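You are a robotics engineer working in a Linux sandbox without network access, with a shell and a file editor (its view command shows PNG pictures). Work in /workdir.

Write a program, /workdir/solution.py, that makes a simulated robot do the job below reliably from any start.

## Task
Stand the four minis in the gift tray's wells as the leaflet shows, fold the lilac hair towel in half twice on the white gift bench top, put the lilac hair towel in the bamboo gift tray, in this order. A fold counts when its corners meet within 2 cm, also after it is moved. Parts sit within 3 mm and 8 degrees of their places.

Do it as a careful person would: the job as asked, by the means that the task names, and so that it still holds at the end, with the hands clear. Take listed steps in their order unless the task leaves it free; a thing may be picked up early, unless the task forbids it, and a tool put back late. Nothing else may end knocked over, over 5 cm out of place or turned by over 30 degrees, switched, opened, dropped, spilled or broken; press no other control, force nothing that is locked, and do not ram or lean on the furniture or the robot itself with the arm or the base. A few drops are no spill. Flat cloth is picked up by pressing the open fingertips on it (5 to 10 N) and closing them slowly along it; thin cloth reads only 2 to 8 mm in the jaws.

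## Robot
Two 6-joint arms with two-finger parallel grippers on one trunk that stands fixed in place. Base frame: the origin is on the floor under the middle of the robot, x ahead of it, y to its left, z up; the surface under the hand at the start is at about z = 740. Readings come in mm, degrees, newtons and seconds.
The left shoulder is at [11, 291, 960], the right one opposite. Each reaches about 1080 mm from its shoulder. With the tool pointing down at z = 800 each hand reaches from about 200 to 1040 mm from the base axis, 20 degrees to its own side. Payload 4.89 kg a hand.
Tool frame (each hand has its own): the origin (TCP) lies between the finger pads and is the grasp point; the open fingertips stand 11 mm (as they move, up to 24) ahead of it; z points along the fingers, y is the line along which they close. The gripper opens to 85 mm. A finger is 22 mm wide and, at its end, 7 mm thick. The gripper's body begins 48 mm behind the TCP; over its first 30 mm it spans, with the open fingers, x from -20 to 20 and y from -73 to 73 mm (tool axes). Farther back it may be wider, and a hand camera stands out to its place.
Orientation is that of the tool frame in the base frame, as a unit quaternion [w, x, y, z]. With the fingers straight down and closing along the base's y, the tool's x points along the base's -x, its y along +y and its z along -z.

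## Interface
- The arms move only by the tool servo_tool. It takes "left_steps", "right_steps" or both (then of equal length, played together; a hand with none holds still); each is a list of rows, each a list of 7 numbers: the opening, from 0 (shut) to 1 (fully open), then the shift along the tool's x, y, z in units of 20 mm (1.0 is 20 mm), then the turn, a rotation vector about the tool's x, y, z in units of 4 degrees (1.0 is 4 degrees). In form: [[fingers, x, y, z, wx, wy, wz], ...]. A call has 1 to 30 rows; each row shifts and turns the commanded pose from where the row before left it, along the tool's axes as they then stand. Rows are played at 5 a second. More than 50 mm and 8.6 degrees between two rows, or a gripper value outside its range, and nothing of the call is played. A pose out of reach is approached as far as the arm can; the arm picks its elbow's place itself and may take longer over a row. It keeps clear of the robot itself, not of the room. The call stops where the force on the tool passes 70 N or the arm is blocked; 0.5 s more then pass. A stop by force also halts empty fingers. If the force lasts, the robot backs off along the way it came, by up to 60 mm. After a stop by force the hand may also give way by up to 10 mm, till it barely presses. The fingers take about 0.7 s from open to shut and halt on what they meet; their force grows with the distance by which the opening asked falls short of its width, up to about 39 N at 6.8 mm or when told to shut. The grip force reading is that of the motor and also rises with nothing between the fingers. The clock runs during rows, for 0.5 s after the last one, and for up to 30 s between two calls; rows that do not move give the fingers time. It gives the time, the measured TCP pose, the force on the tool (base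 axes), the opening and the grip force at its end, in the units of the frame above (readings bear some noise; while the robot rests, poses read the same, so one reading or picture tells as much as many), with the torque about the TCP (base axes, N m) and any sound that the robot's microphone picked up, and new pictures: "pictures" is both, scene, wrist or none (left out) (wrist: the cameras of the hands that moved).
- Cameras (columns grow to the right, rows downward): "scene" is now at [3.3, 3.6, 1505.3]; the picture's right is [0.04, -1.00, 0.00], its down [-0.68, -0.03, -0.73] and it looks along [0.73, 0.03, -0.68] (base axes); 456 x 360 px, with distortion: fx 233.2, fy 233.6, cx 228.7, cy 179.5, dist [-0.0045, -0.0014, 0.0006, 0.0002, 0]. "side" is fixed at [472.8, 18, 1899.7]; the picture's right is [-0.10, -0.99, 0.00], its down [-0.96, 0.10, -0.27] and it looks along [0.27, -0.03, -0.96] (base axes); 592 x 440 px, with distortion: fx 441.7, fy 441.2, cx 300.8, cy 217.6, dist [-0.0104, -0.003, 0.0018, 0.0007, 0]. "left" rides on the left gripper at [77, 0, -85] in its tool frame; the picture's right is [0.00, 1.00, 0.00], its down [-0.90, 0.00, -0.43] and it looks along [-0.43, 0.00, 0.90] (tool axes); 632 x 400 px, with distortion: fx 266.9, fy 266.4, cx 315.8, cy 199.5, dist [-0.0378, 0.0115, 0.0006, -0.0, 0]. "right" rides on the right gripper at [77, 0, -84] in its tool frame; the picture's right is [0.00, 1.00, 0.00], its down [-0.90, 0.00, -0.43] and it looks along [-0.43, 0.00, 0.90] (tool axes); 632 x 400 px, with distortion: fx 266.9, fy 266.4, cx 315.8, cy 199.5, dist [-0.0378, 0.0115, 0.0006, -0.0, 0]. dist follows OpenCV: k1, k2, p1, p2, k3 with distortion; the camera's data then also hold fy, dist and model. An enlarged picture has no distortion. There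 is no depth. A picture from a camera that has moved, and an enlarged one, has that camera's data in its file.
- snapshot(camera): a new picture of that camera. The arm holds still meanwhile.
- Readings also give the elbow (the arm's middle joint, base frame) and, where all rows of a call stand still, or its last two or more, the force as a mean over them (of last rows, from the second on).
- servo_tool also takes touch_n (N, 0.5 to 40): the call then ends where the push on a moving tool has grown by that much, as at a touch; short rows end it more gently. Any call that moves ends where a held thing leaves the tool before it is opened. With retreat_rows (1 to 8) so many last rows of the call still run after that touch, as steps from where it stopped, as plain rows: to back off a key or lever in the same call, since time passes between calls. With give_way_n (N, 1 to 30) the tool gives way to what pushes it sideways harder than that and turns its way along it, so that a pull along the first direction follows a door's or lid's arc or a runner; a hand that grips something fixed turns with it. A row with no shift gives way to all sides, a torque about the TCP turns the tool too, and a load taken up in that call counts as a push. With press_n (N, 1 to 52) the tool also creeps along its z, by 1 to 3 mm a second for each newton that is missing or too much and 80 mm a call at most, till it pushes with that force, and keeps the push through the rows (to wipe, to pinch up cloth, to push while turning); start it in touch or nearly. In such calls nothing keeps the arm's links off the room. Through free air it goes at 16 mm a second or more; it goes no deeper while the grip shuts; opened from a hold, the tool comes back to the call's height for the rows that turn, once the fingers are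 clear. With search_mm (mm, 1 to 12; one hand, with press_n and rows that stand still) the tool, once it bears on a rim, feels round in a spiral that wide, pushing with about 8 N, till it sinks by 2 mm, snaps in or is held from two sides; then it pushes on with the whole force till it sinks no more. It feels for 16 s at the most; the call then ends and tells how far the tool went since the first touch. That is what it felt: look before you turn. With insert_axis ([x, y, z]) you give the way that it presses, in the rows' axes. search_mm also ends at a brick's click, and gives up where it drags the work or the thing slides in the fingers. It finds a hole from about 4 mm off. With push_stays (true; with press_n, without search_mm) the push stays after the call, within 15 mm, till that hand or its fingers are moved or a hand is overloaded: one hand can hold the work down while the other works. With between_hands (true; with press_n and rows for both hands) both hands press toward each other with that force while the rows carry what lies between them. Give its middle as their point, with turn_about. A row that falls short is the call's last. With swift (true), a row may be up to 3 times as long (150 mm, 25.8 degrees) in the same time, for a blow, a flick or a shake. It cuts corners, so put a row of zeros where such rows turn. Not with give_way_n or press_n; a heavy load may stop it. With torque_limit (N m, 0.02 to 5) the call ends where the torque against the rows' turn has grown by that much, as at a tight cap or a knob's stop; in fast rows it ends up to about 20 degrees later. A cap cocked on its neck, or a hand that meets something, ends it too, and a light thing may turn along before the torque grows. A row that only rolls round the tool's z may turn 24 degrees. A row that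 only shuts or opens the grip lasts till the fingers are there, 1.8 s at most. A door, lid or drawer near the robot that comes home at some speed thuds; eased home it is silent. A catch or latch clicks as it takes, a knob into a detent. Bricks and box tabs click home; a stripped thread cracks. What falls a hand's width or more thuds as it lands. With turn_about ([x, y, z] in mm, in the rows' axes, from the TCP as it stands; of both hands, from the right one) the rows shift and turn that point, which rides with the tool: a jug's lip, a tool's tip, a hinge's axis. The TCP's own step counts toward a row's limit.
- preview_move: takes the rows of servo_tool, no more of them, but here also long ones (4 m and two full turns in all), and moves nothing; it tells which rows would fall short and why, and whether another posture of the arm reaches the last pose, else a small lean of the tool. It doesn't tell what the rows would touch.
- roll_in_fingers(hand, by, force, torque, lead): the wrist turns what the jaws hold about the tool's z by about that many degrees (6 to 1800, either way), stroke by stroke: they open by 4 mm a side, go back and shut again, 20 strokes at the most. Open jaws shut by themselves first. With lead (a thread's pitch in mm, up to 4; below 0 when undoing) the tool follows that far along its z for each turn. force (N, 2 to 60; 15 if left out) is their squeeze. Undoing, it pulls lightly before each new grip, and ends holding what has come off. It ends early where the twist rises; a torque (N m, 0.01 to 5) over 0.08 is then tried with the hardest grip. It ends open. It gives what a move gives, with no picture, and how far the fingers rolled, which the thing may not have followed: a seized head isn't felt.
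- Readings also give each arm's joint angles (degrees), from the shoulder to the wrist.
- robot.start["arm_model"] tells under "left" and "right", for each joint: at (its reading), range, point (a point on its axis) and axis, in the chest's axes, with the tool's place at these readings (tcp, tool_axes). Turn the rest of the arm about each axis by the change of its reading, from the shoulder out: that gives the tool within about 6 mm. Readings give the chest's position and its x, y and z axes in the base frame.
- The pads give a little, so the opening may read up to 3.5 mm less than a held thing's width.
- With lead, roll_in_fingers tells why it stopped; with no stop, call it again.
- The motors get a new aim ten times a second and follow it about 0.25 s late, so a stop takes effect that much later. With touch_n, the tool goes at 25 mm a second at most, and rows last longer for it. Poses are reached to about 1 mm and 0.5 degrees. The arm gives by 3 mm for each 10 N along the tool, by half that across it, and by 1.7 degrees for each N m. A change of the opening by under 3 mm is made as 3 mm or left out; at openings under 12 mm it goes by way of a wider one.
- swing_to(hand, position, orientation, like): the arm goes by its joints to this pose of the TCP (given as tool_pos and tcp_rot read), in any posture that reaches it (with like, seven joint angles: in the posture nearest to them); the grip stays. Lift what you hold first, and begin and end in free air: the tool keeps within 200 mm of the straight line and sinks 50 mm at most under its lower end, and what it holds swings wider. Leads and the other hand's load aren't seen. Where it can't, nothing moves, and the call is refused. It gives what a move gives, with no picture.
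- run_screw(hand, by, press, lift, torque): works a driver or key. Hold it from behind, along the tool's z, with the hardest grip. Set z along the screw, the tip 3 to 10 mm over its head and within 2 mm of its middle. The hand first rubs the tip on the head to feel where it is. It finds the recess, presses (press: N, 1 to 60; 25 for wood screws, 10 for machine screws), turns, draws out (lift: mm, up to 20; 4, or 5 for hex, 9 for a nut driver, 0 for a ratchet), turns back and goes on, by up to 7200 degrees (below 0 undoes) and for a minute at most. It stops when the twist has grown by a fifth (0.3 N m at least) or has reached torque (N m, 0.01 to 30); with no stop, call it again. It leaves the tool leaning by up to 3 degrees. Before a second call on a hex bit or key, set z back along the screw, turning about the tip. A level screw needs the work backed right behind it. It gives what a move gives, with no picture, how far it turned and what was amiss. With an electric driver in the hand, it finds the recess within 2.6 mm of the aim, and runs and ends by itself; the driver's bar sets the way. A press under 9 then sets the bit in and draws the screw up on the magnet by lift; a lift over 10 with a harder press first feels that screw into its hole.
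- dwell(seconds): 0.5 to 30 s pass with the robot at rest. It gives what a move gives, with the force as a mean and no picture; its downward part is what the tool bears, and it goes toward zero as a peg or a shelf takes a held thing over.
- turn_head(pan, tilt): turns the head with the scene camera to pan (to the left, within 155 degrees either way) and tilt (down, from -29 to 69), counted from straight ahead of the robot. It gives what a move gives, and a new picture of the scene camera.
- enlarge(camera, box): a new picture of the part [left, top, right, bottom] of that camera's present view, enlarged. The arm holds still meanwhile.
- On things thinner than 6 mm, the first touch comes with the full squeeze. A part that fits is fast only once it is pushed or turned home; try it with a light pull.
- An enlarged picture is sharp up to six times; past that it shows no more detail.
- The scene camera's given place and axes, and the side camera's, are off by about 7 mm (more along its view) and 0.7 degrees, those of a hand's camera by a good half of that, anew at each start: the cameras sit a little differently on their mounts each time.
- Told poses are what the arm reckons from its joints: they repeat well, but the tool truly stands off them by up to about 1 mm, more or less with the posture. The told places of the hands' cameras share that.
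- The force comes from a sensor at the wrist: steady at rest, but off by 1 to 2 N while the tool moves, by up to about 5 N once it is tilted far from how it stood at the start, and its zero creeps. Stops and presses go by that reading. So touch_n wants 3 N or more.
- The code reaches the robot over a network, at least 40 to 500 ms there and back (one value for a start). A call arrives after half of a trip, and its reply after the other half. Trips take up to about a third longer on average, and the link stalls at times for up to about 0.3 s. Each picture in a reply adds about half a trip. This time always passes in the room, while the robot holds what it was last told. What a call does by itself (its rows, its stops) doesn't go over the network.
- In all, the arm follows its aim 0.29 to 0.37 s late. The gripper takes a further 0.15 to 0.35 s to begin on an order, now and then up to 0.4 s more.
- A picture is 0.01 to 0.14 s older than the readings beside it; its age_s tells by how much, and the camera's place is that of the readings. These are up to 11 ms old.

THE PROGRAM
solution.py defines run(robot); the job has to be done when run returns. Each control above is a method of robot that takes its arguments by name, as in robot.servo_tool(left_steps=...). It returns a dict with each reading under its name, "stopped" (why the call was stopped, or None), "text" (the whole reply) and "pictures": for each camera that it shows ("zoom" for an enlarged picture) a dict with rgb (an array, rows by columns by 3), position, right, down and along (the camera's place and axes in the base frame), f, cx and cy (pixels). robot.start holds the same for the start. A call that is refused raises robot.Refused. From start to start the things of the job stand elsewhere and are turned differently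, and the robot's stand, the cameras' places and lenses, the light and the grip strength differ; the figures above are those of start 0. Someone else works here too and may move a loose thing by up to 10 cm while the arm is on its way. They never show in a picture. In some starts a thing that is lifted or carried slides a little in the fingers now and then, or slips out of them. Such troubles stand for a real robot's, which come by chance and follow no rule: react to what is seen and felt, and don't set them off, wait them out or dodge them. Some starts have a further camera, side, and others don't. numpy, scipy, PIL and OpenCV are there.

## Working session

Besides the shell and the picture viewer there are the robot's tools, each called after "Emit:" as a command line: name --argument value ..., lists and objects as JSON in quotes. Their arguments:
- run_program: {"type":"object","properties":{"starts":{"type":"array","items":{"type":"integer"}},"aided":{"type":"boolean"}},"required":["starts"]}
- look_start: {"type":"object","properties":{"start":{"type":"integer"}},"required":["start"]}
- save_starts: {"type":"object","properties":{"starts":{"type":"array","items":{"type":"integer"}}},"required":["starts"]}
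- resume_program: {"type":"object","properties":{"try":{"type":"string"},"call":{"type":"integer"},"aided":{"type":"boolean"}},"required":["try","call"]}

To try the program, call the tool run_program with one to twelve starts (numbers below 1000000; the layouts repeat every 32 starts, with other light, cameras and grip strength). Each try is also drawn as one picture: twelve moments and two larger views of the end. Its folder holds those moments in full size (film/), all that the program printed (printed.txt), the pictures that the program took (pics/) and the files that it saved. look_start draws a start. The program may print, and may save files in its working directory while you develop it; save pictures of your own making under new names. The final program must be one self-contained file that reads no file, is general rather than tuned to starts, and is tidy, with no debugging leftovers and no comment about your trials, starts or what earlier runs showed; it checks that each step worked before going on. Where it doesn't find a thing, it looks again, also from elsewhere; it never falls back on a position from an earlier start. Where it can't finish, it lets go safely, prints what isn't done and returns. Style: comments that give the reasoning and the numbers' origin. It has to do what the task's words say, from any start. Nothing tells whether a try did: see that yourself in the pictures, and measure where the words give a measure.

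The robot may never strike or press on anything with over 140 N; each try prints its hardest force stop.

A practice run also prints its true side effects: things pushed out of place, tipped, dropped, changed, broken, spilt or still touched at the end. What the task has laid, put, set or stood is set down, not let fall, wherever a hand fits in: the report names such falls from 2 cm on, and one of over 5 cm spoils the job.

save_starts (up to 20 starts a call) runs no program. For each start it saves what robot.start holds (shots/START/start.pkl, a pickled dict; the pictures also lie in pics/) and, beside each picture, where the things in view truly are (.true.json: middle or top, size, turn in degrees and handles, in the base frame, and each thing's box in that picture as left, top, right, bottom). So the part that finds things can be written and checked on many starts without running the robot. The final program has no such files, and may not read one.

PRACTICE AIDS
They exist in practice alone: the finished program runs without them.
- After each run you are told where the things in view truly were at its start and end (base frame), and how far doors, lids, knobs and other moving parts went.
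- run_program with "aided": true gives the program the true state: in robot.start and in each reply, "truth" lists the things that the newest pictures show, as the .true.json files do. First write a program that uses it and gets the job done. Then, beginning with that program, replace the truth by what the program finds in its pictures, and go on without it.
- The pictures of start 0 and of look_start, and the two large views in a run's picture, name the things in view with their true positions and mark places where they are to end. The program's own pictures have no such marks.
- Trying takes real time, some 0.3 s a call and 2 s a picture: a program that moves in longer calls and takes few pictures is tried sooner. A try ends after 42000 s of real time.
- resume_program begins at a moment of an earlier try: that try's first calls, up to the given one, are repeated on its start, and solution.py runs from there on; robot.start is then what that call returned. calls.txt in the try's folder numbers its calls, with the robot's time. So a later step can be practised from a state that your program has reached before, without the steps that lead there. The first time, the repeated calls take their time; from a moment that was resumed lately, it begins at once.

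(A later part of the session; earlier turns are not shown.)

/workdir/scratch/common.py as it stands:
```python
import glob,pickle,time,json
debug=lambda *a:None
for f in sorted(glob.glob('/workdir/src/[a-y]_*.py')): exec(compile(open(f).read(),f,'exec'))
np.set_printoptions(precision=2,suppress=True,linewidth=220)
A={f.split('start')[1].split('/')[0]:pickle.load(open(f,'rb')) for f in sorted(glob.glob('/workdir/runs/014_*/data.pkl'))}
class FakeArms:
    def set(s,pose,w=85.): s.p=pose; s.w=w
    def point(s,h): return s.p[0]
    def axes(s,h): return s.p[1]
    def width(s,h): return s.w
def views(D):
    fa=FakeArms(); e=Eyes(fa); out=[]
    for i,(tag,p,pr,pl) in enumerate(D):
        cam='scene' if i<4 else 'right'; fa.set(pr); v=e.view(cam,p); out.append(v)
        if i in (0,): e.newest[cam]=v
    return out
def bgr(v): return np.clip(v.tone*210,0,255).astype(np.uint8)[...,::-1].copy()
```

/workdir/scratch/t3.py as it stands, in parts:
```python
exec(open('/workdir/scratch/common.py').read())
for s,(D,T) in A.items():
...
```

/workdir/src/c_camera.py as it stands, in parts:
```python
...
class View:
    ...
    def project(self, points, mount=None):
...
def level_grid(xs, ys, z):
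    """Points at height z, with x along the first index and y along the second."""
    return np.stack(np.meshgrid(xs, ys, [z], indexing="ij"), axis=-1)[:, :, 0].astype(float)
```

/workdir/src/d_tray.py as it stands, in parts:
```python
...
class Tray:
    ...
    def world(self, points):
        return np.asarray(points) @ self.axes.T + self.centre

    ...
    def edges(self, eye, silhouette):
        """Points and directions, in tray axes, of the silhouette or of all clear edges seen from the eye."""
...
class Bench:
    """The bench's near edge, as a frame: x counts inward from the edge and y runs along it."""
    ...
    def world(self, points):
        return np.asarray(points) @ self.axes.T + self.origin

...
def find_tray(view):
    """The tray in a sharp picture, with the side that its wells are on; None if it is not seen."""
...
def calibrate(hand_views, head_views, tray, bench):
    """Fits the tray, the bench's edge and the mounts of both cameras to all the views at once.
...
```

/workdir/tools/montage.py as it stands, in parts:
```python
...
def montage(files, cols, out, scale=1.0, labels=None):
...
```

```bash
cd /workdir && cat dev/base.py dev/e8.py; cat dev/c1.py
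```

```text
import numpy as np, cv2, time, pickle
from scipy.spatial.transform import Rotation as Rot
HANDS=('left','right'); T0=time.time()
UP=np.array([0,0,1.])
_print=print
def print(*a):
    with open('log.txt','a') as f: _print(*a,file=f)
def unit(v):
    v=np.asarray(v,float); return v/np.linalg.norm(v)
def rz(deg): return Rot.from_euler('z',deg,degrees=True).as_matrix()
DOWN=np.diag([-1.,1.,-1.])
def down(yaw=0., lean=0., toward=0.):
    ax=np.array([np.sin(np.radians(toward)),-np.cos(np.radians(toward)),0])
    return Rot.from_rotvec(ax*np.radians(lean)).as_matrix()@rz(yaw)@DOWN
def split(R):
    z=R[:,2]; ax=np.cross(-UP,z); n=np.linalg.norm(ax); w=ax/max(n,1e-9)*np.arctan2(n,-z[2])
    M=Rot.from_rotvec(-w).as_matrix()@R@DOWN
    return np.degrees([w[0],w[1],np.arctan2(M[1,0],M[0,0])])
def join(a): return Rot.from_rotvec(np.radians([a[0],a[1],0])).as_matrix()@rz(a[2])@DOWN
def proj(p, X):
    d=np.asarray(X,float)-p['position']
    return np.array([p['cx']+p['f']*d@p['right']/(d@p['along']), p['cy']+p.get('fy',p['f'])*d@p['down']/(d@p['along'])])
class Rig:
    def __init__(s, robot):
        s.r=robot; s.last=dict(robot.start); s.open={h:min(85.,robot.start[h+'_width']) if robot.start[h+'_finger_force']<5 else 0. for h in HANDS}
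        s.truth={}; s.pics={}; s.note(robot.start)
    def note(s, rep):
        s.last.update({k:v for k,v in rep.items()})
        for t in rep.get('truth') or []:
            s.truth[t['name']+('_top' if 'top' in t else '')]=t
        s.pics.update(rep.get('pictures') or {})
        return rep
    def pose(s,h):
        q=s.last[h+'_tcp_rot']
        return np.array(s.last[h+'_tool_pos'],float), Rot.from_quat([q[1],q[2],q[3],q[0]]).as_matrix()
    def play(s, paths, **kw):
        """paths: hand -> list of (p,R,open_mm), one a row"""
        n=len(next(iter(paths.values())))
        for i in range(0,n,30):
            args={}
            for h,path in paths.items():
                p,R=s.pose(h); rows=[]
                for (q,Q,o) in path[i:i+30]:
                    rows.append([float(np.clip(o/85.,0,1)),*map(float,R.T@(q-p)/20),*map(float,np.degrees(Rot.from_matrix(R.T@Q).as_rotvec())/4)])
                    p,R=q,Q; s.open[h]=o
                args[h+'_steps']=rows
            rep=s.note(s.r.servo_tool(**args,**kw))
            if rep['stopped']: print('STOPPED',rep['stopped']); raise StopIteration
            if any(np.linalg.norm(s.pose(h)[0]-path[i:i+30][-1][0])>(15 if 'press_n' in kw else 6) for h,path in paths.items()):
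                print('STOP SHORT',[path[i:i+30][-1][0] for path in paths.values()],rep['text']); raise StopIteration
        return rep
    def move(s, step=45., turn=7., **kw):
        goals={h:kw.pop(h) for h in HANDS if h in kw}
        goals={h:(g if isinstance(g,list) else [g]) for h,g in goals.items()}
        paths={h:[] for h in goals}; cur={h:(*s.pose(h),s.open[h]) for h in goals}
        for k in range(len(next(iter(goals.values())))):
            n=1; seg={}
            for h in goals:
                g=goals[h][k]; p,R,o=cur[h]
                q=np.asarray(g[0],float); Q=R if len(g)<2 or g[1] is None else g[1]; o2=o if len(g)<3 else g[2]
                w=split(Q)-split(R)
                n=max(n,int(np.ceil(np.linalg.norm(q-p)/step)),int(np.ceil((np.linalg.norm(w)*1.0)/turn)))
                seg[h]=(p,R,q,w,o2); cur[h]=(q,Q,o2)
            for h,(p,R,q,w,o2) in seg.items():
                for i in range(1,n+1):
                    paths[h].append((p+(q-p)*i/n,join(split(R)+w*i/n),o2))
        return s.play(paths,**kw)
    def fingers(s, seqs, **kw):
        args={h+'_steps':[[o/85.,0,0,0,0,0,0] for o in seq] for h,seq in seqs.items()}
        for h in seqs: s.open[h]=seqs[h][-1]
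        rep=s.note(s.r.servo_tool(**args,**kw))
        if rep['stopped']: print('STOPPED',rep['stopped'])
        return rep
    def snap(s,cam): return s.note(s.r.snapshot(camera=cam))['pictures'][cam]
    def zoom(s,cam,X,w):
        if cam not in s.pics or cam in HANDS: s.snap(cam)
        p=s.pics[cam]; X=np.asarray(X,float)
        u=proj(p,X); r=w*p['f']/((X-p['position'])@p['along']); H,W=p['rgb'].shape[:2]
        return s.note(s.r.enlarge(camera=cam, box=[int(max(0,u[0]-r)),int(max(0,u[1]-r*H/W)),int(min(W,u[0]+r)),int(min(H,u[1]+r*H/W))]))['pictures']['zoom']
    def say(s,tag,hands=HANDS):
        print(tag,'t',s.last['t'],'real',round(time.time()-T0),*[f"| {h[0]} {s.last[h+'_tool_pos']} F{s.last[h+'_contact_force']} w{s.last[h+'_width']} g{s.last[h+'_finger_force']}" for h in hands])
    def towel(s):
        t=s.truth['lilac hair towel']; print('  towel',np.array(t['own_corners']).astype(int).tolist(),t['top_z'],t['lies_open'],{k:v for k,v in t.items() if k not in('name','corners','own_corners','top_z','lies_open','centre')}); return np.array(t['own_corners'])
def ang(v): return np.degrees(np.arctan2(v[1],v[0]))
def stretch(h,p,R):
    sg=1 if h=='left' else -1; z=R[:,2]; d=np.asarray(p)-242*z-[60,420*sg,960]
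    a=np.arctan2(d[1],d[0])+sg*np.arcsin(min(1,134/np.hypot(*d[:2]))); f=np.array([np.cos(a),np.sin(a),0])
    w=d-100*unit(np.cross(z,np.cross(UP,f))); return np.hypot(w@f,w[2])
def leaned(h,p,yaw,toward=None,lim=800):
    if toward is None: toward=ang(np.asarray(p)-[60,420*(1 if h=='left' else -1),0])
    for l in range(0,66):
        R=down(yaw,l,toward)
        if stretch(h,np.asarray(p)-24*R[:,2],R)<lim: break
    return R
def tip(g,h): p,R=g.pose(h); return p+24*R[:,2]
def at(p,R,*o): return (np.asarray(p,float)-24*R[:,2],R,*o)
def pinch(g, spots, W, outer, z, press=7, follow=1.0):
    P={h:(e+d*(outer+W/2))*[1,1,0]+[0,0,z] - R[:,2]*22 for h,(e,d,R) in spots.items()}
    g.move(**{h:[(P[h]+[0,0,130],spots[h][2],W),(P[h],)] for h in spots})
    g.fingers({h:[W]*6 for h in spots},press_n=press)
    n=int(W/5)
    g.play({h:[(g.pose(h)[0]+spots[h][1]*follow*W/2*min(i,n)/n,g.pose(h)[1],W*(1-min(i,n)/n)) for i in range(1,n+3)] for h in spots},press_n=press); g.say('pinched',spots)
X=np.array([1.,0,0]); Y=np.array([0,1.,0]); F=np.array([1.,1,0])
PARK={'left':([560,480,960],down(0)),'right':([520,-330,960],down(0))}
YAW={'left':90,'right':90}
def rel(C,k=2): return np.round(C-C[k]).astype(int).tolist()
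def flat(C,E):
    C=C.copy()
    for c in C:
        if c[0]<E+3 and c[2]<742: c[0]=E-np.hypot(E-c[0],743-c[2])
    return C
def press_on(g,spots,z,press=5):
    g.move(**{h:[(p*F+UP*880-R[:,2]*11,R,85),(p*F+UP*(z+3)-R[:,2]*11,)] for h,(p,R) in spots.items()})
    g.fingers({h:[85]*8 for h in spots},press_n=press); g.say('pressed',spots)
def drag(g,hands,c,way,press=5):
    """way: list of (centre, turn) of a rigid motion"""
    P={h:g.pose(h) for h in hands}
    g.move(**{h:[(q*F+rz(a)@(p-c*F),rz(a)@R) for q,a in way] for h,(p,R) in P.items()},step=18,turn=6,press_n=press)
    g.say('slid',hands); g.snap('scene'); return g.towel()
def lift_off(g,hands):
    g.move(**{h:[(g.pose(h)[0]+UP*90,),(PARK[h][0],down(YAW[h],30,0))] for h in hands})
def square(g,hands,E,O,nr,nl):
    for i in range(3):
        C=flat(g.towel(),E); a=C[nr].mean(0); b=C[nl].mean(0); m=(a+b)/2; t=90-ang(b-a)
        print('square',E-a[0],E-b[0],t)
        if max(abs(E-O-a[0]),abs(E-O-b[0]))<3.5: break
        drag(g,hands,m,[(np.array([E-O,m[1],0]),t)])
def adv(w): return 24-13*(w/85)**2.5
def edge_grasp(g,E,ys,z,low=697):
    def way(h):
        pitch=PITCH
        while np.hypot(E-45-266*np.cos(np.radians(pitch))-60,ys[h]-(420 if h=='left' else -420))<280: pitch+=1
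        R=down(YAW[h],90-pitch,0); n=np.array([np.sin(np.radians(pitch)),0,np.cos(np.radians(pitch))]); print('pitch',h,pitch)
        def L(x,zz,w): return (np.array([E+x,ys[h],zz])+n*w/2-R[:,2]*adv(w),R,w)
        return [(L(-42,low,85)[0]+UP*110,down(YAW[h],45,0),85),L(-42,low,85),L(-6,low,85),L(-6,low+20,85)],[L(-6+2*s,low+20+(z-low-20)*min(1,s*1.3),85*(1-s)) for s in np.linspace(0,1,10)[1:]]+[L(-4,z,0)]*2
    W={h:way(h) for h in ys}
    g.move(**{h:W[h][0] for h in ys},step=35,pictures='wrist')
    g.move(**{h:W[h][1] for h in ys},pictures='wrist'); g.say('grasped',ys)
def fold(g,E,hands,near,far,L,crease):
    C0=flat(g.towel(),E)
    edge_grasp(g,E,hands,744); C=g.towel()
    P={h:tip(g,h) for h in hands}; p=np.mean(list(P.values()),0)
    bite=p[0]-C0[near,0].mean(); print('bite',bite,np.linalg.norm((C[near].mean(0)-p)[[0,2]]))
    free=L/2-bite-crease
    q=np.array([E-free*0.66,p[1],745+free*0.72])
    def pair(way): return {h:[at(m+rz(t)@(P[h]-p),down(YAW[h]+t,l,t)) for m,l,t in way] for h in hands}
    g.move(**pair([(p+(q-p)*.3,45,0),(q,28,0)]),step=25)
    g.snap('scene'); C=g.towel()
    if len(hands)==2: t=ang(C[far[1]]-C[far[0]])-ang(C0[near[1]]-C0[near[0]])
    else: t=0
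    print('turn',t)
    T=C[far].mean(0)*F+rz(t)@np.array([-bite-2,p[1]-C0[near,1].mean(),762 if L<400 else 768])
    g.move(**pair([(q+(T-q)*s+UP*L*0.2*np.sin(np.pi*s),28-34*s,t*s) for s in np.linspace(0,1,16)[1:]]),pictures='wrist'); g.say('over',hands); g.towel()
    g.fingers({h:[20,45] for h in hands})
    g.move(**{h:[(g.pose(h)[0]+[12,0,15],down(YAW[h])),(g.pose(h)[0]+[0,0,90],),(PARK[h][0],)] for h in hands})
    g.zoom('scene',[E+100,p[1],750],280); return g.towel()
def run(robot):
    try: run2(robot)
    except StopIteration: pass
def run2(robot):
    global PITCH
    g=Rig(robot)
    sub={841:0,880:1,842:2,859:3,845:5}.get(int(g.truth['lilac hair towel']['centre'][0]),4)
    E=g.truth['white gift bench top_top']['top'][0]-310; Yt=g.truth['bamboo gift tray']['centre'][1]+155; O,PITCH=[(24,28),(28,28),(28,33),(24,38),(32,28),(20,28)][sub]; print('var',O,PITCH)
    C=g.towel(); nr,fr,fl,nl=C; c=C.mean(0)
    u=unit((fr-nr+fl-nl)*F); a=ang(u); h='left'
    yc=np.clip(c[1],Yt+250,max(Yt+250,200))
    v=np.cross(UP,u); spots={}
    for hh,sg in zip(HANDS,(1,-1)):
        p=c-u*65+v*sg*140; hd=ang(p-[60,420*sg,0]); spots[hh]=(p,leaned(hh,p,hd,lim=790))
    press_on(g,spots,746)
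    drag(g,HANDS,c,[(np.array([E-O+148+25,yc,0]),-a),(np.array([E-O+148,yc,0]),-a)])
    square(g,HANDS,E,O,[0],[3]); lift_off(g,HANDS)
    g.zoom('scene',[E+100,yc,750],330); C=g.towel()
    C=fold(g,E,dict(left=C[3,1]-22,right=C[0,1]+22),[0,3],[1,2],295,15); print('ERR1',C[0]-C[1],C[3]-C[2])
    v=unit((C[2]-C[1])*F); c=(C[1]+C[2])/2-np.cross(v,UP)*72; a=ang(v)-90
    R=down(a+90,15,a+90); D=120; y2=max(150,Yt+100)
    press_on(g,{'left':(c+v*D,R),'right':(c-v*D,R)},750)
    way=[]
    for t in np.radians(np.linspace(0,90,16)[1:]):
        way.append((np.array([E+5+220*np.sin(t)+74*np.cos(t),max(c[1]+(y2-c[1])*t/np.pi*2,Yt+20+220*np.cos(t)+74*np.sin(t)),0]),-np.degrees(t)*(90+a)/90))
    way.append((np.array([E-O+220,y2,0]),-90-a))
    drag(g,HANDS,c,way)
    for i in range(2):
        C=flat(g.towel(),E); m=C[:2].mean(0); t=-ang(C[2:].mean(0)-m); print('square',E-m[0],t)
        if abs(E-O-m[0])<3 and abs(t)<1: break
        drag(g,HANDS,m,[(np.array([E-O,m[1],0]),t)])
    g.move(left=[(g.pose('left')[0]+UP*90,),([800,400,930],down(0))],right=[(g.pose('right')[0]+UP*90,),(PARK['right'][0],down(45))])
    g.zoom('scene',[E+150,y2,750],330); C=g.towel(); print('ERR1b',C[0]-C[1],C[3]-C[2])
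    C=fold(g,E,dict(left=C[:2,1].mean()+62),[0,1],[2,3],440,15); print('ERR2',rel(C,2))
    c=C[2]+[-105,70,0]
    press_on(g,{h:(c,down(90))},755)
    drag(g,[h],c,[(c+X*20,0),(np.array([E+135,c[1],0]),-90),(np.array([E+125,c[1],0]),-180),(np.array([E-O+102,c[1],0]),-180)])
    C=g.towel(); d=E-O-C[:,0].mean(); print('square',d)
    if abs(d)>3: drag(g,[h],c,[(c+X*d,0)])
    g.move(left=[(g.pose(h)[0]+UP*90,),PARK[h]])
    g.zoom('scene',[E+100,150,750],250); C=g.towel(); print('ERR2b',rel(C,2))
    h='right'; yaw=90; sd=-1
    edge_grasp(g,E,{h:C[:,1].mean()+60*sd},748,708); C=g.towel(); p=tip(g,h); L=195
    g.move(right=[at(p+[0,0,60],down(yaw,55,0)),at(p+[60,0,L+50],down(yaw,25,0))],step=25); g.say('lifted',[h])
    g.zoom('scene',tip(g,h)-[0,0,100],200); g.towel()
    tr=g.truth['bamboo gift tray_top']; c=np.array(tr['top']); ta=(tr['yaw']+90+135)%180-135; d=rz(ta)@X; c=c-np.cross(UP,d)*12*sd
    def P(s,z,lean):
        q=c+d*s+UP*z; R=down(yaw+ta,lean,ta)
        for l in range(40):
            R2=down(0,l,ang(q-[60,-420,0]))@DOWN@R
            if stretch(h,q-24*R2[:,2],R2)<800: break
        return at(q,R2)
    g.move(right=[at(p+[60,-40,L+110],down(yaw,25,0)),P(100,L+110,25),P(130,L+30,25)],step=30); g.say('above',[h])
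    g.zoom('scene',tip(g,h)-[0,0,100],200); g.towel()
    e=-80
    g.move(right=[P(100,L+5,25),P(60,L-30,25),P(15,L-75,28),P(e+35,65,32),P(e,22,35)],step=15,pictures='wrist'); g.say('laid',[h]); g.towel()
    g.fingers({h:[22,28]})
    g.move(right=[P(e-18,42,35),P(e-45,80,35),P(e-150,200,30)],step=20); g.say('out',[h])
    g.move(right=([550,-450,950],))
    g.zoom('scene',c,200); C=g.towel()
    print('ERR3',rel(C,2))
def run(robot):
    g=Rig(robot); D=[]
    def keep(tag,p): D.append((tag,dict(p),g.pose('right'),g.pose('left')))
    try:
        g.move(left=([480,560,980],down(0)),right=([440,-620,1000],down(0)))
        keep('scene',g.snap('scene'))
        tr=g.truth['bamboo gift tray']; c=np.array(tr['centre']); E=g.truth['white gift bench top_top']['top'][0]-310
        keep('leaflet',g.zoom('scene',[E+485,c[1]-55,873],270))
        keep('ztray',g.zoom('scene',c-[0,130,0],340))
        keep('ztowel',g.zoom('scene',g.truth['lilac hair towel']['centre'],340))
        for yaw in (-120,0,120):
            g.move(right=([c[0],c[1],910],down(yaw)),turn=8,pictures='wrist'); keep('cal',g.pics['right'])
        w=c+rz(tr['yaw'])@[97,0,0]
        yaw=(tr['yaw']+90)%180-90
        g.move(right=([w[0],w[1],860],down(yaw)),turn=8,pictures='wrist'); keep('wells',g.pics['right'])
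        for k,t in list(g.truth.items()):
            if 'mini' in k:
                p=np.array([*t['centre'][:2],890]); hd=ang(p-[60,-420,0]); R=leaned('right',p,hd)
                g.move(right=(p,R),turn=8,pictures='wrist'); keep(k.split()[0],g.pics['right'])
    except StopIteration: pass
    pickle.dump((D,g.truth),open('data.pkl','wb'))
```

View /workdir/start0/pics/000_scene.png

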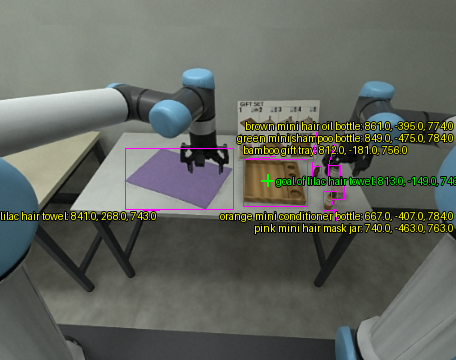

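```bash
cd /workdir && python3 scratch/t3.py 2>&1 | cut -c1-220; ls runs/014_start4 runs/014_start4/pics; nproc; free -g
```

```text
    well side [-6.7 -4.6 45.1 -3.5]
13 rough [-13.5   11.83 182.  ] wrist [-0.71  1.2   0.95] bench [(0, np.float64(0.0)), None, (2, np.float64(0.0))]
    calibrated [ 770.42 -118.52  -94.77  600.08    0.12    0.61   -0.96   -4.47    0.13   -0.01    0.17    3.39   -4.66   -1.1     0.29    0.33   -0.35] 0.9611476389719068
  cal [-0.58  0.48  0.23] E 0.1 0.12 time 2.2
    green [ 0.78 -0.18] 0.61 0.88 | [ 5.02 -0.39] 0.33 0.31 label [(-2.5, 1.5), (64.5, 66.5)]
    orang [0.87 0.23] 0.53 0.83 | [-0.15  0.12] 0.46 0.88 label [(-1.5, 1.5), (-0.5, 1.5)]
    brown [ 1.25 -0.51] 0.75 0.91 | [ 0.52 -0.2 ] 0.52 0.76 label [(-14.0, 27.0), (17.0, 42.0)]
    pink  [ 1.15 -0.07] 0.89 0.8 | [-0.05  0.42] 0.91 0.64 label [(-3.5, 2.5), (-22.0, 47.0)]
  time 0.8
    well side [-4.  -7.3 -3.  38.5]
18 rough [ 0.99  9.34 89.  ] wrist [-5.41 -2.87 -0.63] bench [(3, np.float64(-0.5)), None, (7, np.float64(-0.5))]
    calibrated [ 762.87 -226.41  -85.5   598.56    0.38   -0.85    0.96   -0.37   -0.4     0.56   -0.57   -7.47  -18.29   -3.43   -1.33    0.86   -0.16] 0.8543516873889876
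  cal [-0.13 -0.41  0.5 ] E -1.4 0.38 time 1.9
    green [ 4.11 -2.25] 0.36 0.82 | [ 0.7  -0.33] 0.15 0.79 label [(-24.5, 26.5), (7.0, 40.0)]
    orang [ 4.28 -2.36] 0.1 0.7 | [ 0.27 -0.13] 0.32 0.87 label [(-13.0, 29.0), (17.5, 40.5)]
    brown [ 3.66 -2.58] 0.73 0.88 | [ 0.05 -0.68] 0.39 0.78 label [(1.5, 2.5), (-2.0, 2.0)]
    pink  [ 2.19 -4.94] 0.8 0.58 | [ 1.15 -0.83] 0.85 0.61 label [(-9.0, 27.0), (98.0, 21.0)]
  time 0.6
    well side [-5.3 -2.9 43.4 -4.4]
19 rough [ -2.96   4.7  179.  ] wrist [ 2.61  0.09 -0.02] bench [(4, np.float64(-0.5)), None, (1, np.float64(-0.5))]
    calibrated [ 817.17 -274.01  -91.49  597.43    0.68    1.82   -2.11    1.03   -0.23   -0.17   -0.47   -5.1   -11.37  -11.22   -0.6     0.39   -0.38] 0.8790996784565916
  cal [1.17 0.99 0.51] E -2.6 0.68 time 2.0
    green [4.98 0.84] 0.35 0.87 | [0.75 1.23] 0.11 0.85 label [(-23.5, 26.5), (0.5, 39.5)]
    orang [ 4.33 -0.36] 0.46 0.84 | [0.16 1.15] 0.2 0.84 label [(1.0, 2.0), (-31.5, 39.5)]
    brown [ 5.37 -2.56] 0.49 0.89 | [1.06 0.65] 0.38 0.73 label [(3.5, 1.5), (3.5, 1.5)]
    pink  [ 4.55 -3.47] 0.8 0.73 | [0.87 0.87] 0.84 0.59 label [(-0.5, 2.5), (-24.5, 47.5)]
  time 0.9
    well side [-3.1 -5.6 36.1 -2. ]
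33 rough [-19.34   1.42 181.  ] wrist [ 0.95 -5.14 -0.23] bench [(-7, np.float64(0.5)), None, (0, np.float64(-0.5))]
    calibrated [ 819.11 -136.91 -100.11  600.63   -0.14    0.85   -1.79    6.38   -0.49    0.31   -0.11   -0.38   -8.84   18.36   -0.07    0.06    0.16] 0.967511371020143
  cal [ 0.11  1.09 -0.11] E 0.6 -0.14 time 2.1
    green [ 0.02 -0.27] 0.59 0.79 | [0.77 0.32] 0.32 0.81 label [(-1.5, 1.5), (-2.0, 2.0)]
    orang [-0.08  0.38] 0.43 0.79 | [-0.27  0.88] 0.23 0.88 label [(0.5, 1.5), (-5.5, 6.5)]
    brown [0.09 0.06] 0.66 0.83 | [-0.09  0.56] 0.29 0.8 label [(-1.5, 1.5), (-31.5, 37.5)]
    pink  [-0.15 -0.18] 0.82 0.64 | [0.73 0.94] 0.82 0.67 label [(0.5, 26.5), (27.0, 49.0)]
  time 0.6
    well side [-2.5  3.7  4.9  4.6]
34 rough [-10.   7. 179.] wrist [-5.52 -7.51 -0.48] bench [(6, np.float64(0.0)), None, (13, np.float64(-0.5))]
    calibrated [ 880.41 -322.77 -179.56  651.67   -0.24    0.61    2.5    -9.71    0.17    0.17    0.15    4.14   -4.99   -4.88   -0.11    0.14    0.17] 0.8861834654586637
  cal [ 0.41  0.23 -0.56] E 1.7 -0.24 time 1.8
    green [-0.14 -0.67] 0.02 0.83 | [ 5.08 -1.67] 0.49 0.29 label [(-19.0, 28.0), (3.5, 37.5)]
    orang [-0.91 -0.38] 0.41 0.73 | [-0.91 -0.21] 0.4 0.88 label [(-1.0, 26.0), (22.5, 40.5)]
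    brown [-85.17 -69.26] 0.42 0.31 | [ 0.01 -0.8 ] 0.46 0.71 label [(-89.5, 179.5), (1.5, 1.5)]
    pink  [-0.29 -0.4 ] 0.91 0.72 | [-0.23  0.6 ] 0.88 0.61 label [(-4.0, 3.0), (-19.0, 49.0)]
  time 0.8
    well side [-2.8 -5.   2.5 49.9]
4 rough [ -3.53 -11.82  92.  ] wrist [2.17 2.9  0.3 ] bench [(6, np.float64(0.0)), None, (0, np.float64(0.0))]
    calibrated [ 803.33 -174.73  -88.83  602.85   -0.14   -2.2    -0.15    1.72   -0.03   -0.1    -0.04    1.13   -1.47   16.68    0.73   -0.36    0.28] 0.9312539783577339
  cal [1.33 0.27 0.17] E 2.8 -0.14 time 2.1
    green [2.21 0.87] 0.56 0.82 | [ 6.8  -1.16] 0.57 0.33 label [(3.0, 2.0), (-16.5, 37.5)]
    orang [1.71 1.47] 0.48 0.75 | [ 0.41 -0.26] 0.38 0.83 label [(-0.5, 1.5), (-0.5, 1.5)]
    brown [3.12 0.75] 0.62 0.73 | [5.29 2.16] 0.38 0.52 label [(2.5, 1.5), (-62.0, 39.0)]
    pink  [1.37 0.17] 0.81 0.73 | [ 2.06 -0.04] 0.84 0.66 label [(-1.5, 1.5), (-0.5, 1.5)]
  time 0.6
    well side [-5.5 -2.3 44.9 -3.8]
41 rough [-11. -15.  89.] wrist [ 0.41  0.37 -0.52] bench [(4, np.float64(-0.5)), None, (-1, np.float64(0.5))]
    calibrated [ 837.33 -249.58  -89.26  600.77   -0.3    -2.02    0.22   -0.77    0.01    0.1     0.04   -1.6    -3.62    3.39    0.16   -0.55    0.18] 0.8983818770226537
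  cal [ 0.33 -0.58 -0.26] E 0.8 -0.3 time 1.8
    green [ 0.3  -0.34] 0.57 0.78 | [3.21 0.85] 0.54 0.33 label [(-18.5, 28.5), (8.5, 39.5)]
    orang [ 0.92 -0.34] 0.46 0.79 | [0.64 0.25] 0.25 0.88 label [(0.0, 2.0), (0.0, 2.0)]
    brown [ 1.  -1.5] 0.77 0.97 | [ 0.94 -0.64] 0.48 0.69 label [(-15.5, 26.5), (11.5, 41.5)]
    pink  [ 1.13 -1.22] 0.84 0.78 | [1.33 0.95] 0.89 0.66 label [(1.5, 1.5), (1.0, 2.0)]
  time 0.8
    well side [51.1 -4.7  1.1 -1.2]
48 rough [ 21. -19. -90.] wrist [5.06 3.02 0.31] bench [(2, np.float64(0.0)), None, (-7, np.float64(0.5))]
    calibrated [ 809.27 -225.18   89.74  648.9     0.2    -5.26   -4.72   -4.15    0.18    0.29    0.24   -1.01   -4.37   12.44   -0.34   -0.5    -0.05] 0.915
  cal [ 0.27 -0.18 -0.26] E -1.1 0.2 time 2.0
    green [ 1.94 -1.31] 0.54 0.89 | [ 5.22 -0.62] 0.17 0.34 label [(-3.5, 1.5), (0.0, 5.0)]
    orang [ 1.8  -1.22] 0.66 0.74 | [ 0.05 -0.35] 0.45 0.88 label [(-2.5, 3.5), (-4.0, 38.0)]
    brown [ 2.12 -0.26] 0.7 0.9 | [0.54 0.51] 0.47 0.77 label [(-2.0, 2.0), (-1.0, 1.0)]
    pink  [ 2.22 -1.16] 0.84 0.84 | [1.09 0.07] 0.88 0.53 label [(-16.5, 26.5), (15.0, 45.0)]
  time 0.8
    well side [-9.2 -9.6 23.3 -0.9]
6 rough [ 13.04   5.73 180.  ] wrist [-6.24  1.86  0.36] bench [(5, np.float64(0.5)), None, (10, np.float64(0.0))]
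    calibrated [ 820.66 -180.04  -92.81  599.42    0.34    4.52    0.88   -6.89   -0.21   -0.13    0.      1.29   -1.45    9.74   -0.17    0.22   -0.72] 0.9395085066162571
  cal [-0.34  0.96  0.19] E -0.6 0.34 time 1.9
    green [ 2.88 -0.5 ] 0.59 0.87 | [0.22 0.72] 0.32 0.83 label [(-0.5, 1.5), (0.5, 1.5)]
    orang [2.63 0.61] 0.74 0.84 | [0.88 1.45] 0.41 0.89 label [(7.0, 6.0), (1.5, 2.5)]
    brown [1.84 0.49] 0.73 0.75 | [0.96 0.63] 0.5 0.74 label [(-0.5, 1.5), (-39.5, 45.5)]
    pink  [ 3.59 -1.58] 0.83 0.64 | [1.8  0.29] 0.84 0.56 label [(-10.5, 26.5), (22.0, 51.0)]
  time 0.7
    well side [-5.2 -4.1 45.4 -3.4]
7 rough [24. -9. 91.] wrist [ 2.48 -3.6   0.5 ] bench [(-2, np.float64(0.0)), None, (2, np.float64(0.0))]
    calibrated [ 790.81 -183.14  -90.33  599.41    0.34    4.29   -2.44   -1.43   -0.16   -0.23   -0.15   -1.37    4.06    6.55    0.04   -0.11   -0.14] 0.9209860935524652
  cal [ 0.81 -0.14  0.67] E -0.6 0.34 time 1.9
    green [ 2.37 -0.83] 0.53 0.76 | [ 5.67 -1.12] 0.4 0.34 label [(2.5, 1.5), (-50.0, 49.0)]
    orang [2.32 1.03] 0.48 0.8 | [1.4  0.07] 0.38 0.91 label [(-1.5, 1.5), (-2.0, 2.0)]
    brown [2.17 0.74] 0.69 0.88 | [-38.59  95.69] 0.66 0.4 label [(0.5, 1.5), (18.5, 32.5)]
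    pink  [2.93 0.53] 0.93 0.84 | [1.53 0.22] 0.93 0.69 label [(1.5, 26.5), (23.5, 46.5)]
  time 0.8
runs/014_start4:
calls.txt
data.pkl
film
film.png
pics
printed.txt
solution.py

runs/014_start4/pics:
000_left.json
000_left.png
000_right.json
000_right.png
000_scene.json
000_scene.png
000_side.json
000_side.png
002_scene.json
002_scene.png
003_zoom.json
003_zoom.png
004_zoom.json
004_zoom.png
005_zoom.json
005_zoom.png
006_right.json
006_right.png
007_right.json
007_right.png
009_right.json
009_right.png
010_right.json
010_right.png
012_right.json
012_right.png
013_right.json
013_right.png
014_right.json
014_right.png
016_right.json
016_right.png
2
               total        used        free      shared  buff/cache   available
Mem:               3           0           3           0           0           3
Swap:              0           0           0
```

```bash
cd /workdir && cat tools/montage.py; python3 tools/montage.py scratch/m.png 3 0.8 $(ls runs/014_start4/pics/*.png | tail -12)
```

```text
import sys, cv2, numpy as np
def montage(files, cols, out, scale=1.0, labels=None):
    ims=[cv2.imread(f) if isinstance(f,str) else f for f in files]
    ims=[cv2.resize(i,None,fx=scale,fy=scale,interpolation=cv2.INTER_AREA if scale<1 else cv2.INTER_CUBIC) if scale!=1 else i for i in ims]
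    h=max(i.shape[0] for i in ims); w=max(i.shape[1] for i in ims)
    rows=(len(ims)+cols-1)//cols
    M=np.zeros((rows*h,cols*w,3),np.uint8)
    for k,i in enumerate(ims):
        r,c=divmod(k,cols); M[r*h:r*h+i.shape[0],c*w:c*w+i.shape[1]]=i
        lab=labels[k] if labels else (files[k][-28:] if isinstance(files[k],str) else str(k))
        cv2.putText(M,lab,(c*w+3,r*h+14),cv2.FONT_HERSHEY_SIMPLEX,0.45,(0,255,255),1)
    cv2.imwrite(out,M)
if __name__=='__main__':
    montage(sys.argv[4:],int(sys.argv[2]),sys.argv[1],float(sys.argv[3]))
```

View /workdir/scratch/m.png

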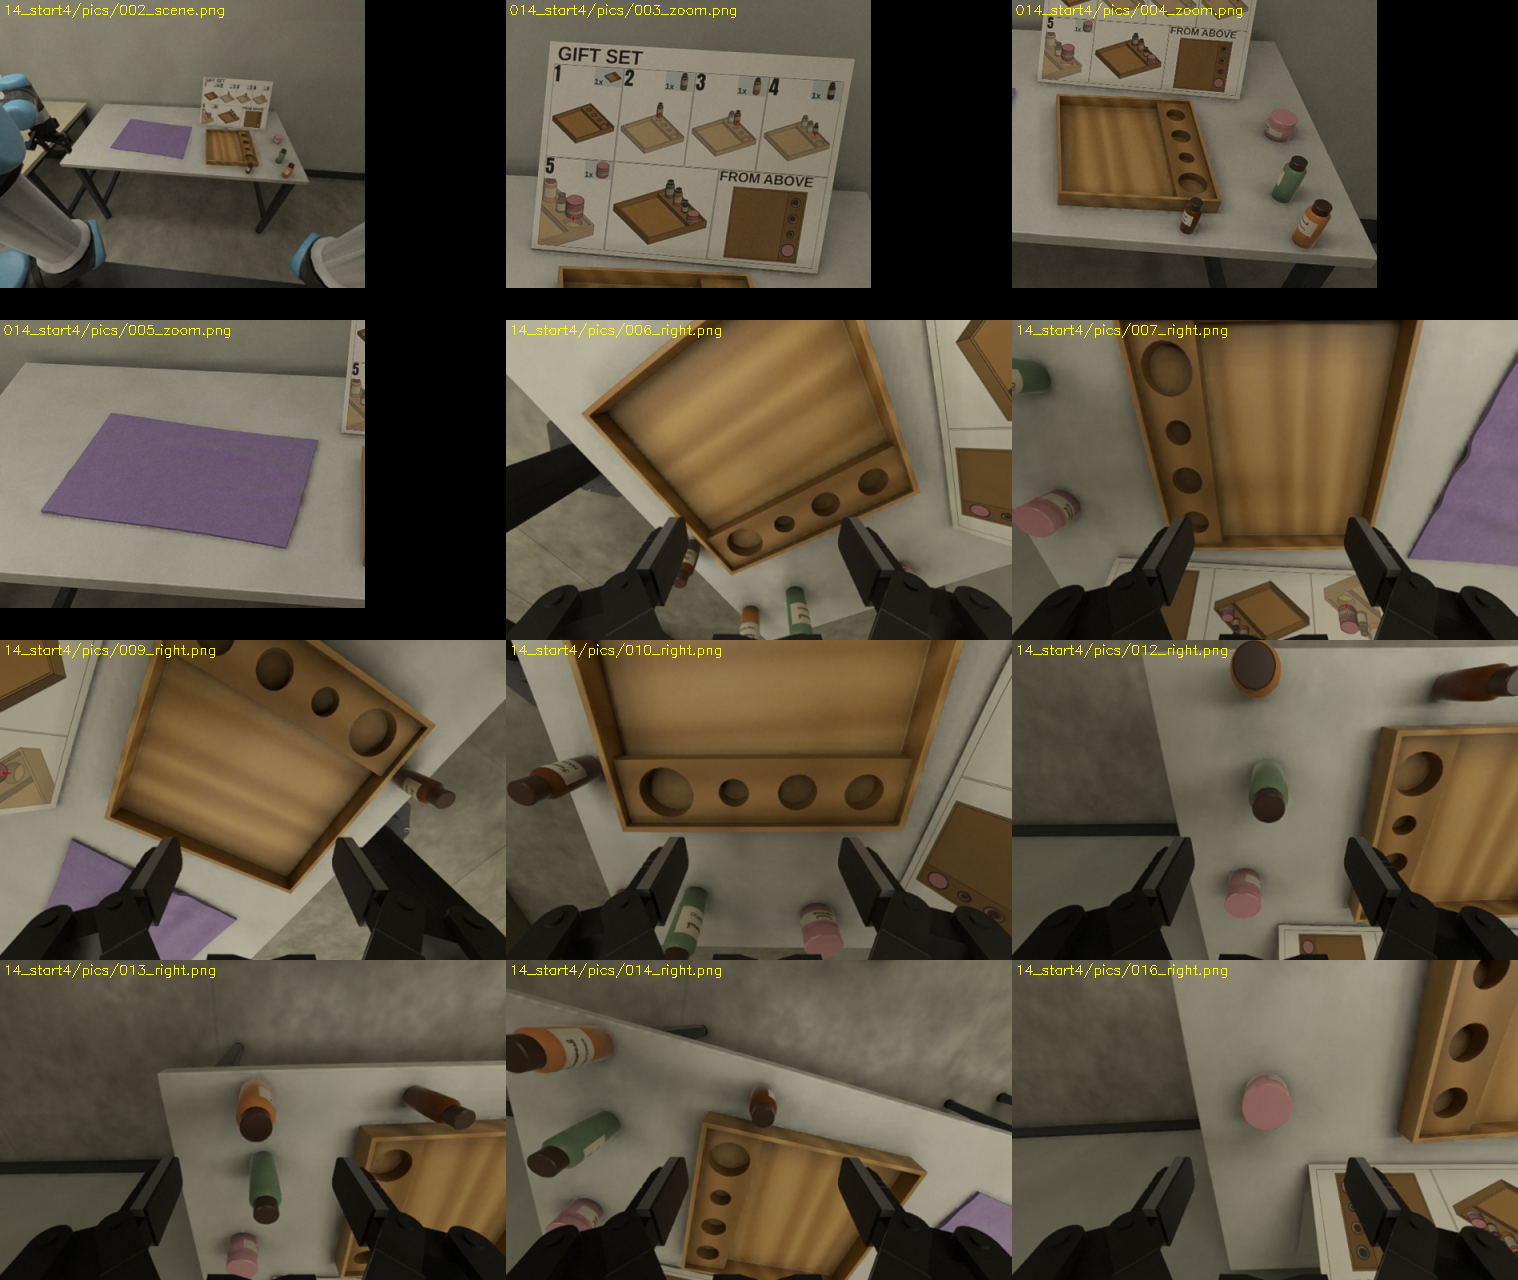

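```bash
cd /workdir && cat > scratch/t4.py <<'EOF'
exec(open('/workdir/scratch/common.py').read())
import sys; sys.path.insert(0,'/workdir/tools'); from montage import montage
ims=[]
for s in ('18','19'):
    D,T=A[s]; V=views(D); E=T['white gift bench top_top']['top'][0]-310
    t=find_tray(V[5]); t,b=calibrate(V[4:7],V[2:4],t,Bench(E+4,0.5))
    line=level_grid([0],np.arange(-500,560,16.0),BENCH_Z)[0]
    for v in (V[2],V[3],V[4]):
        im=bgr(v); im[v.hidden>0,0]=160; k=1.3 if v is not V[4] else 1; im=cv2.resize(im,None,fx=k,fy=k)
        for p in np.vstack([v.project(b.world(line)),v.project(t.world(t.edges(v.eye,False)[0]))[::2]]):
            cv2.circle(im,tuple(np.round((p+.5)*k-.5).astype(int).tolist()),1,(0,0,255),-1)
        ims.append(im)
montage(ims,3,'scratch/m.png')
EOF
python3 scratch/t4.py
```

```text
(no output)
```

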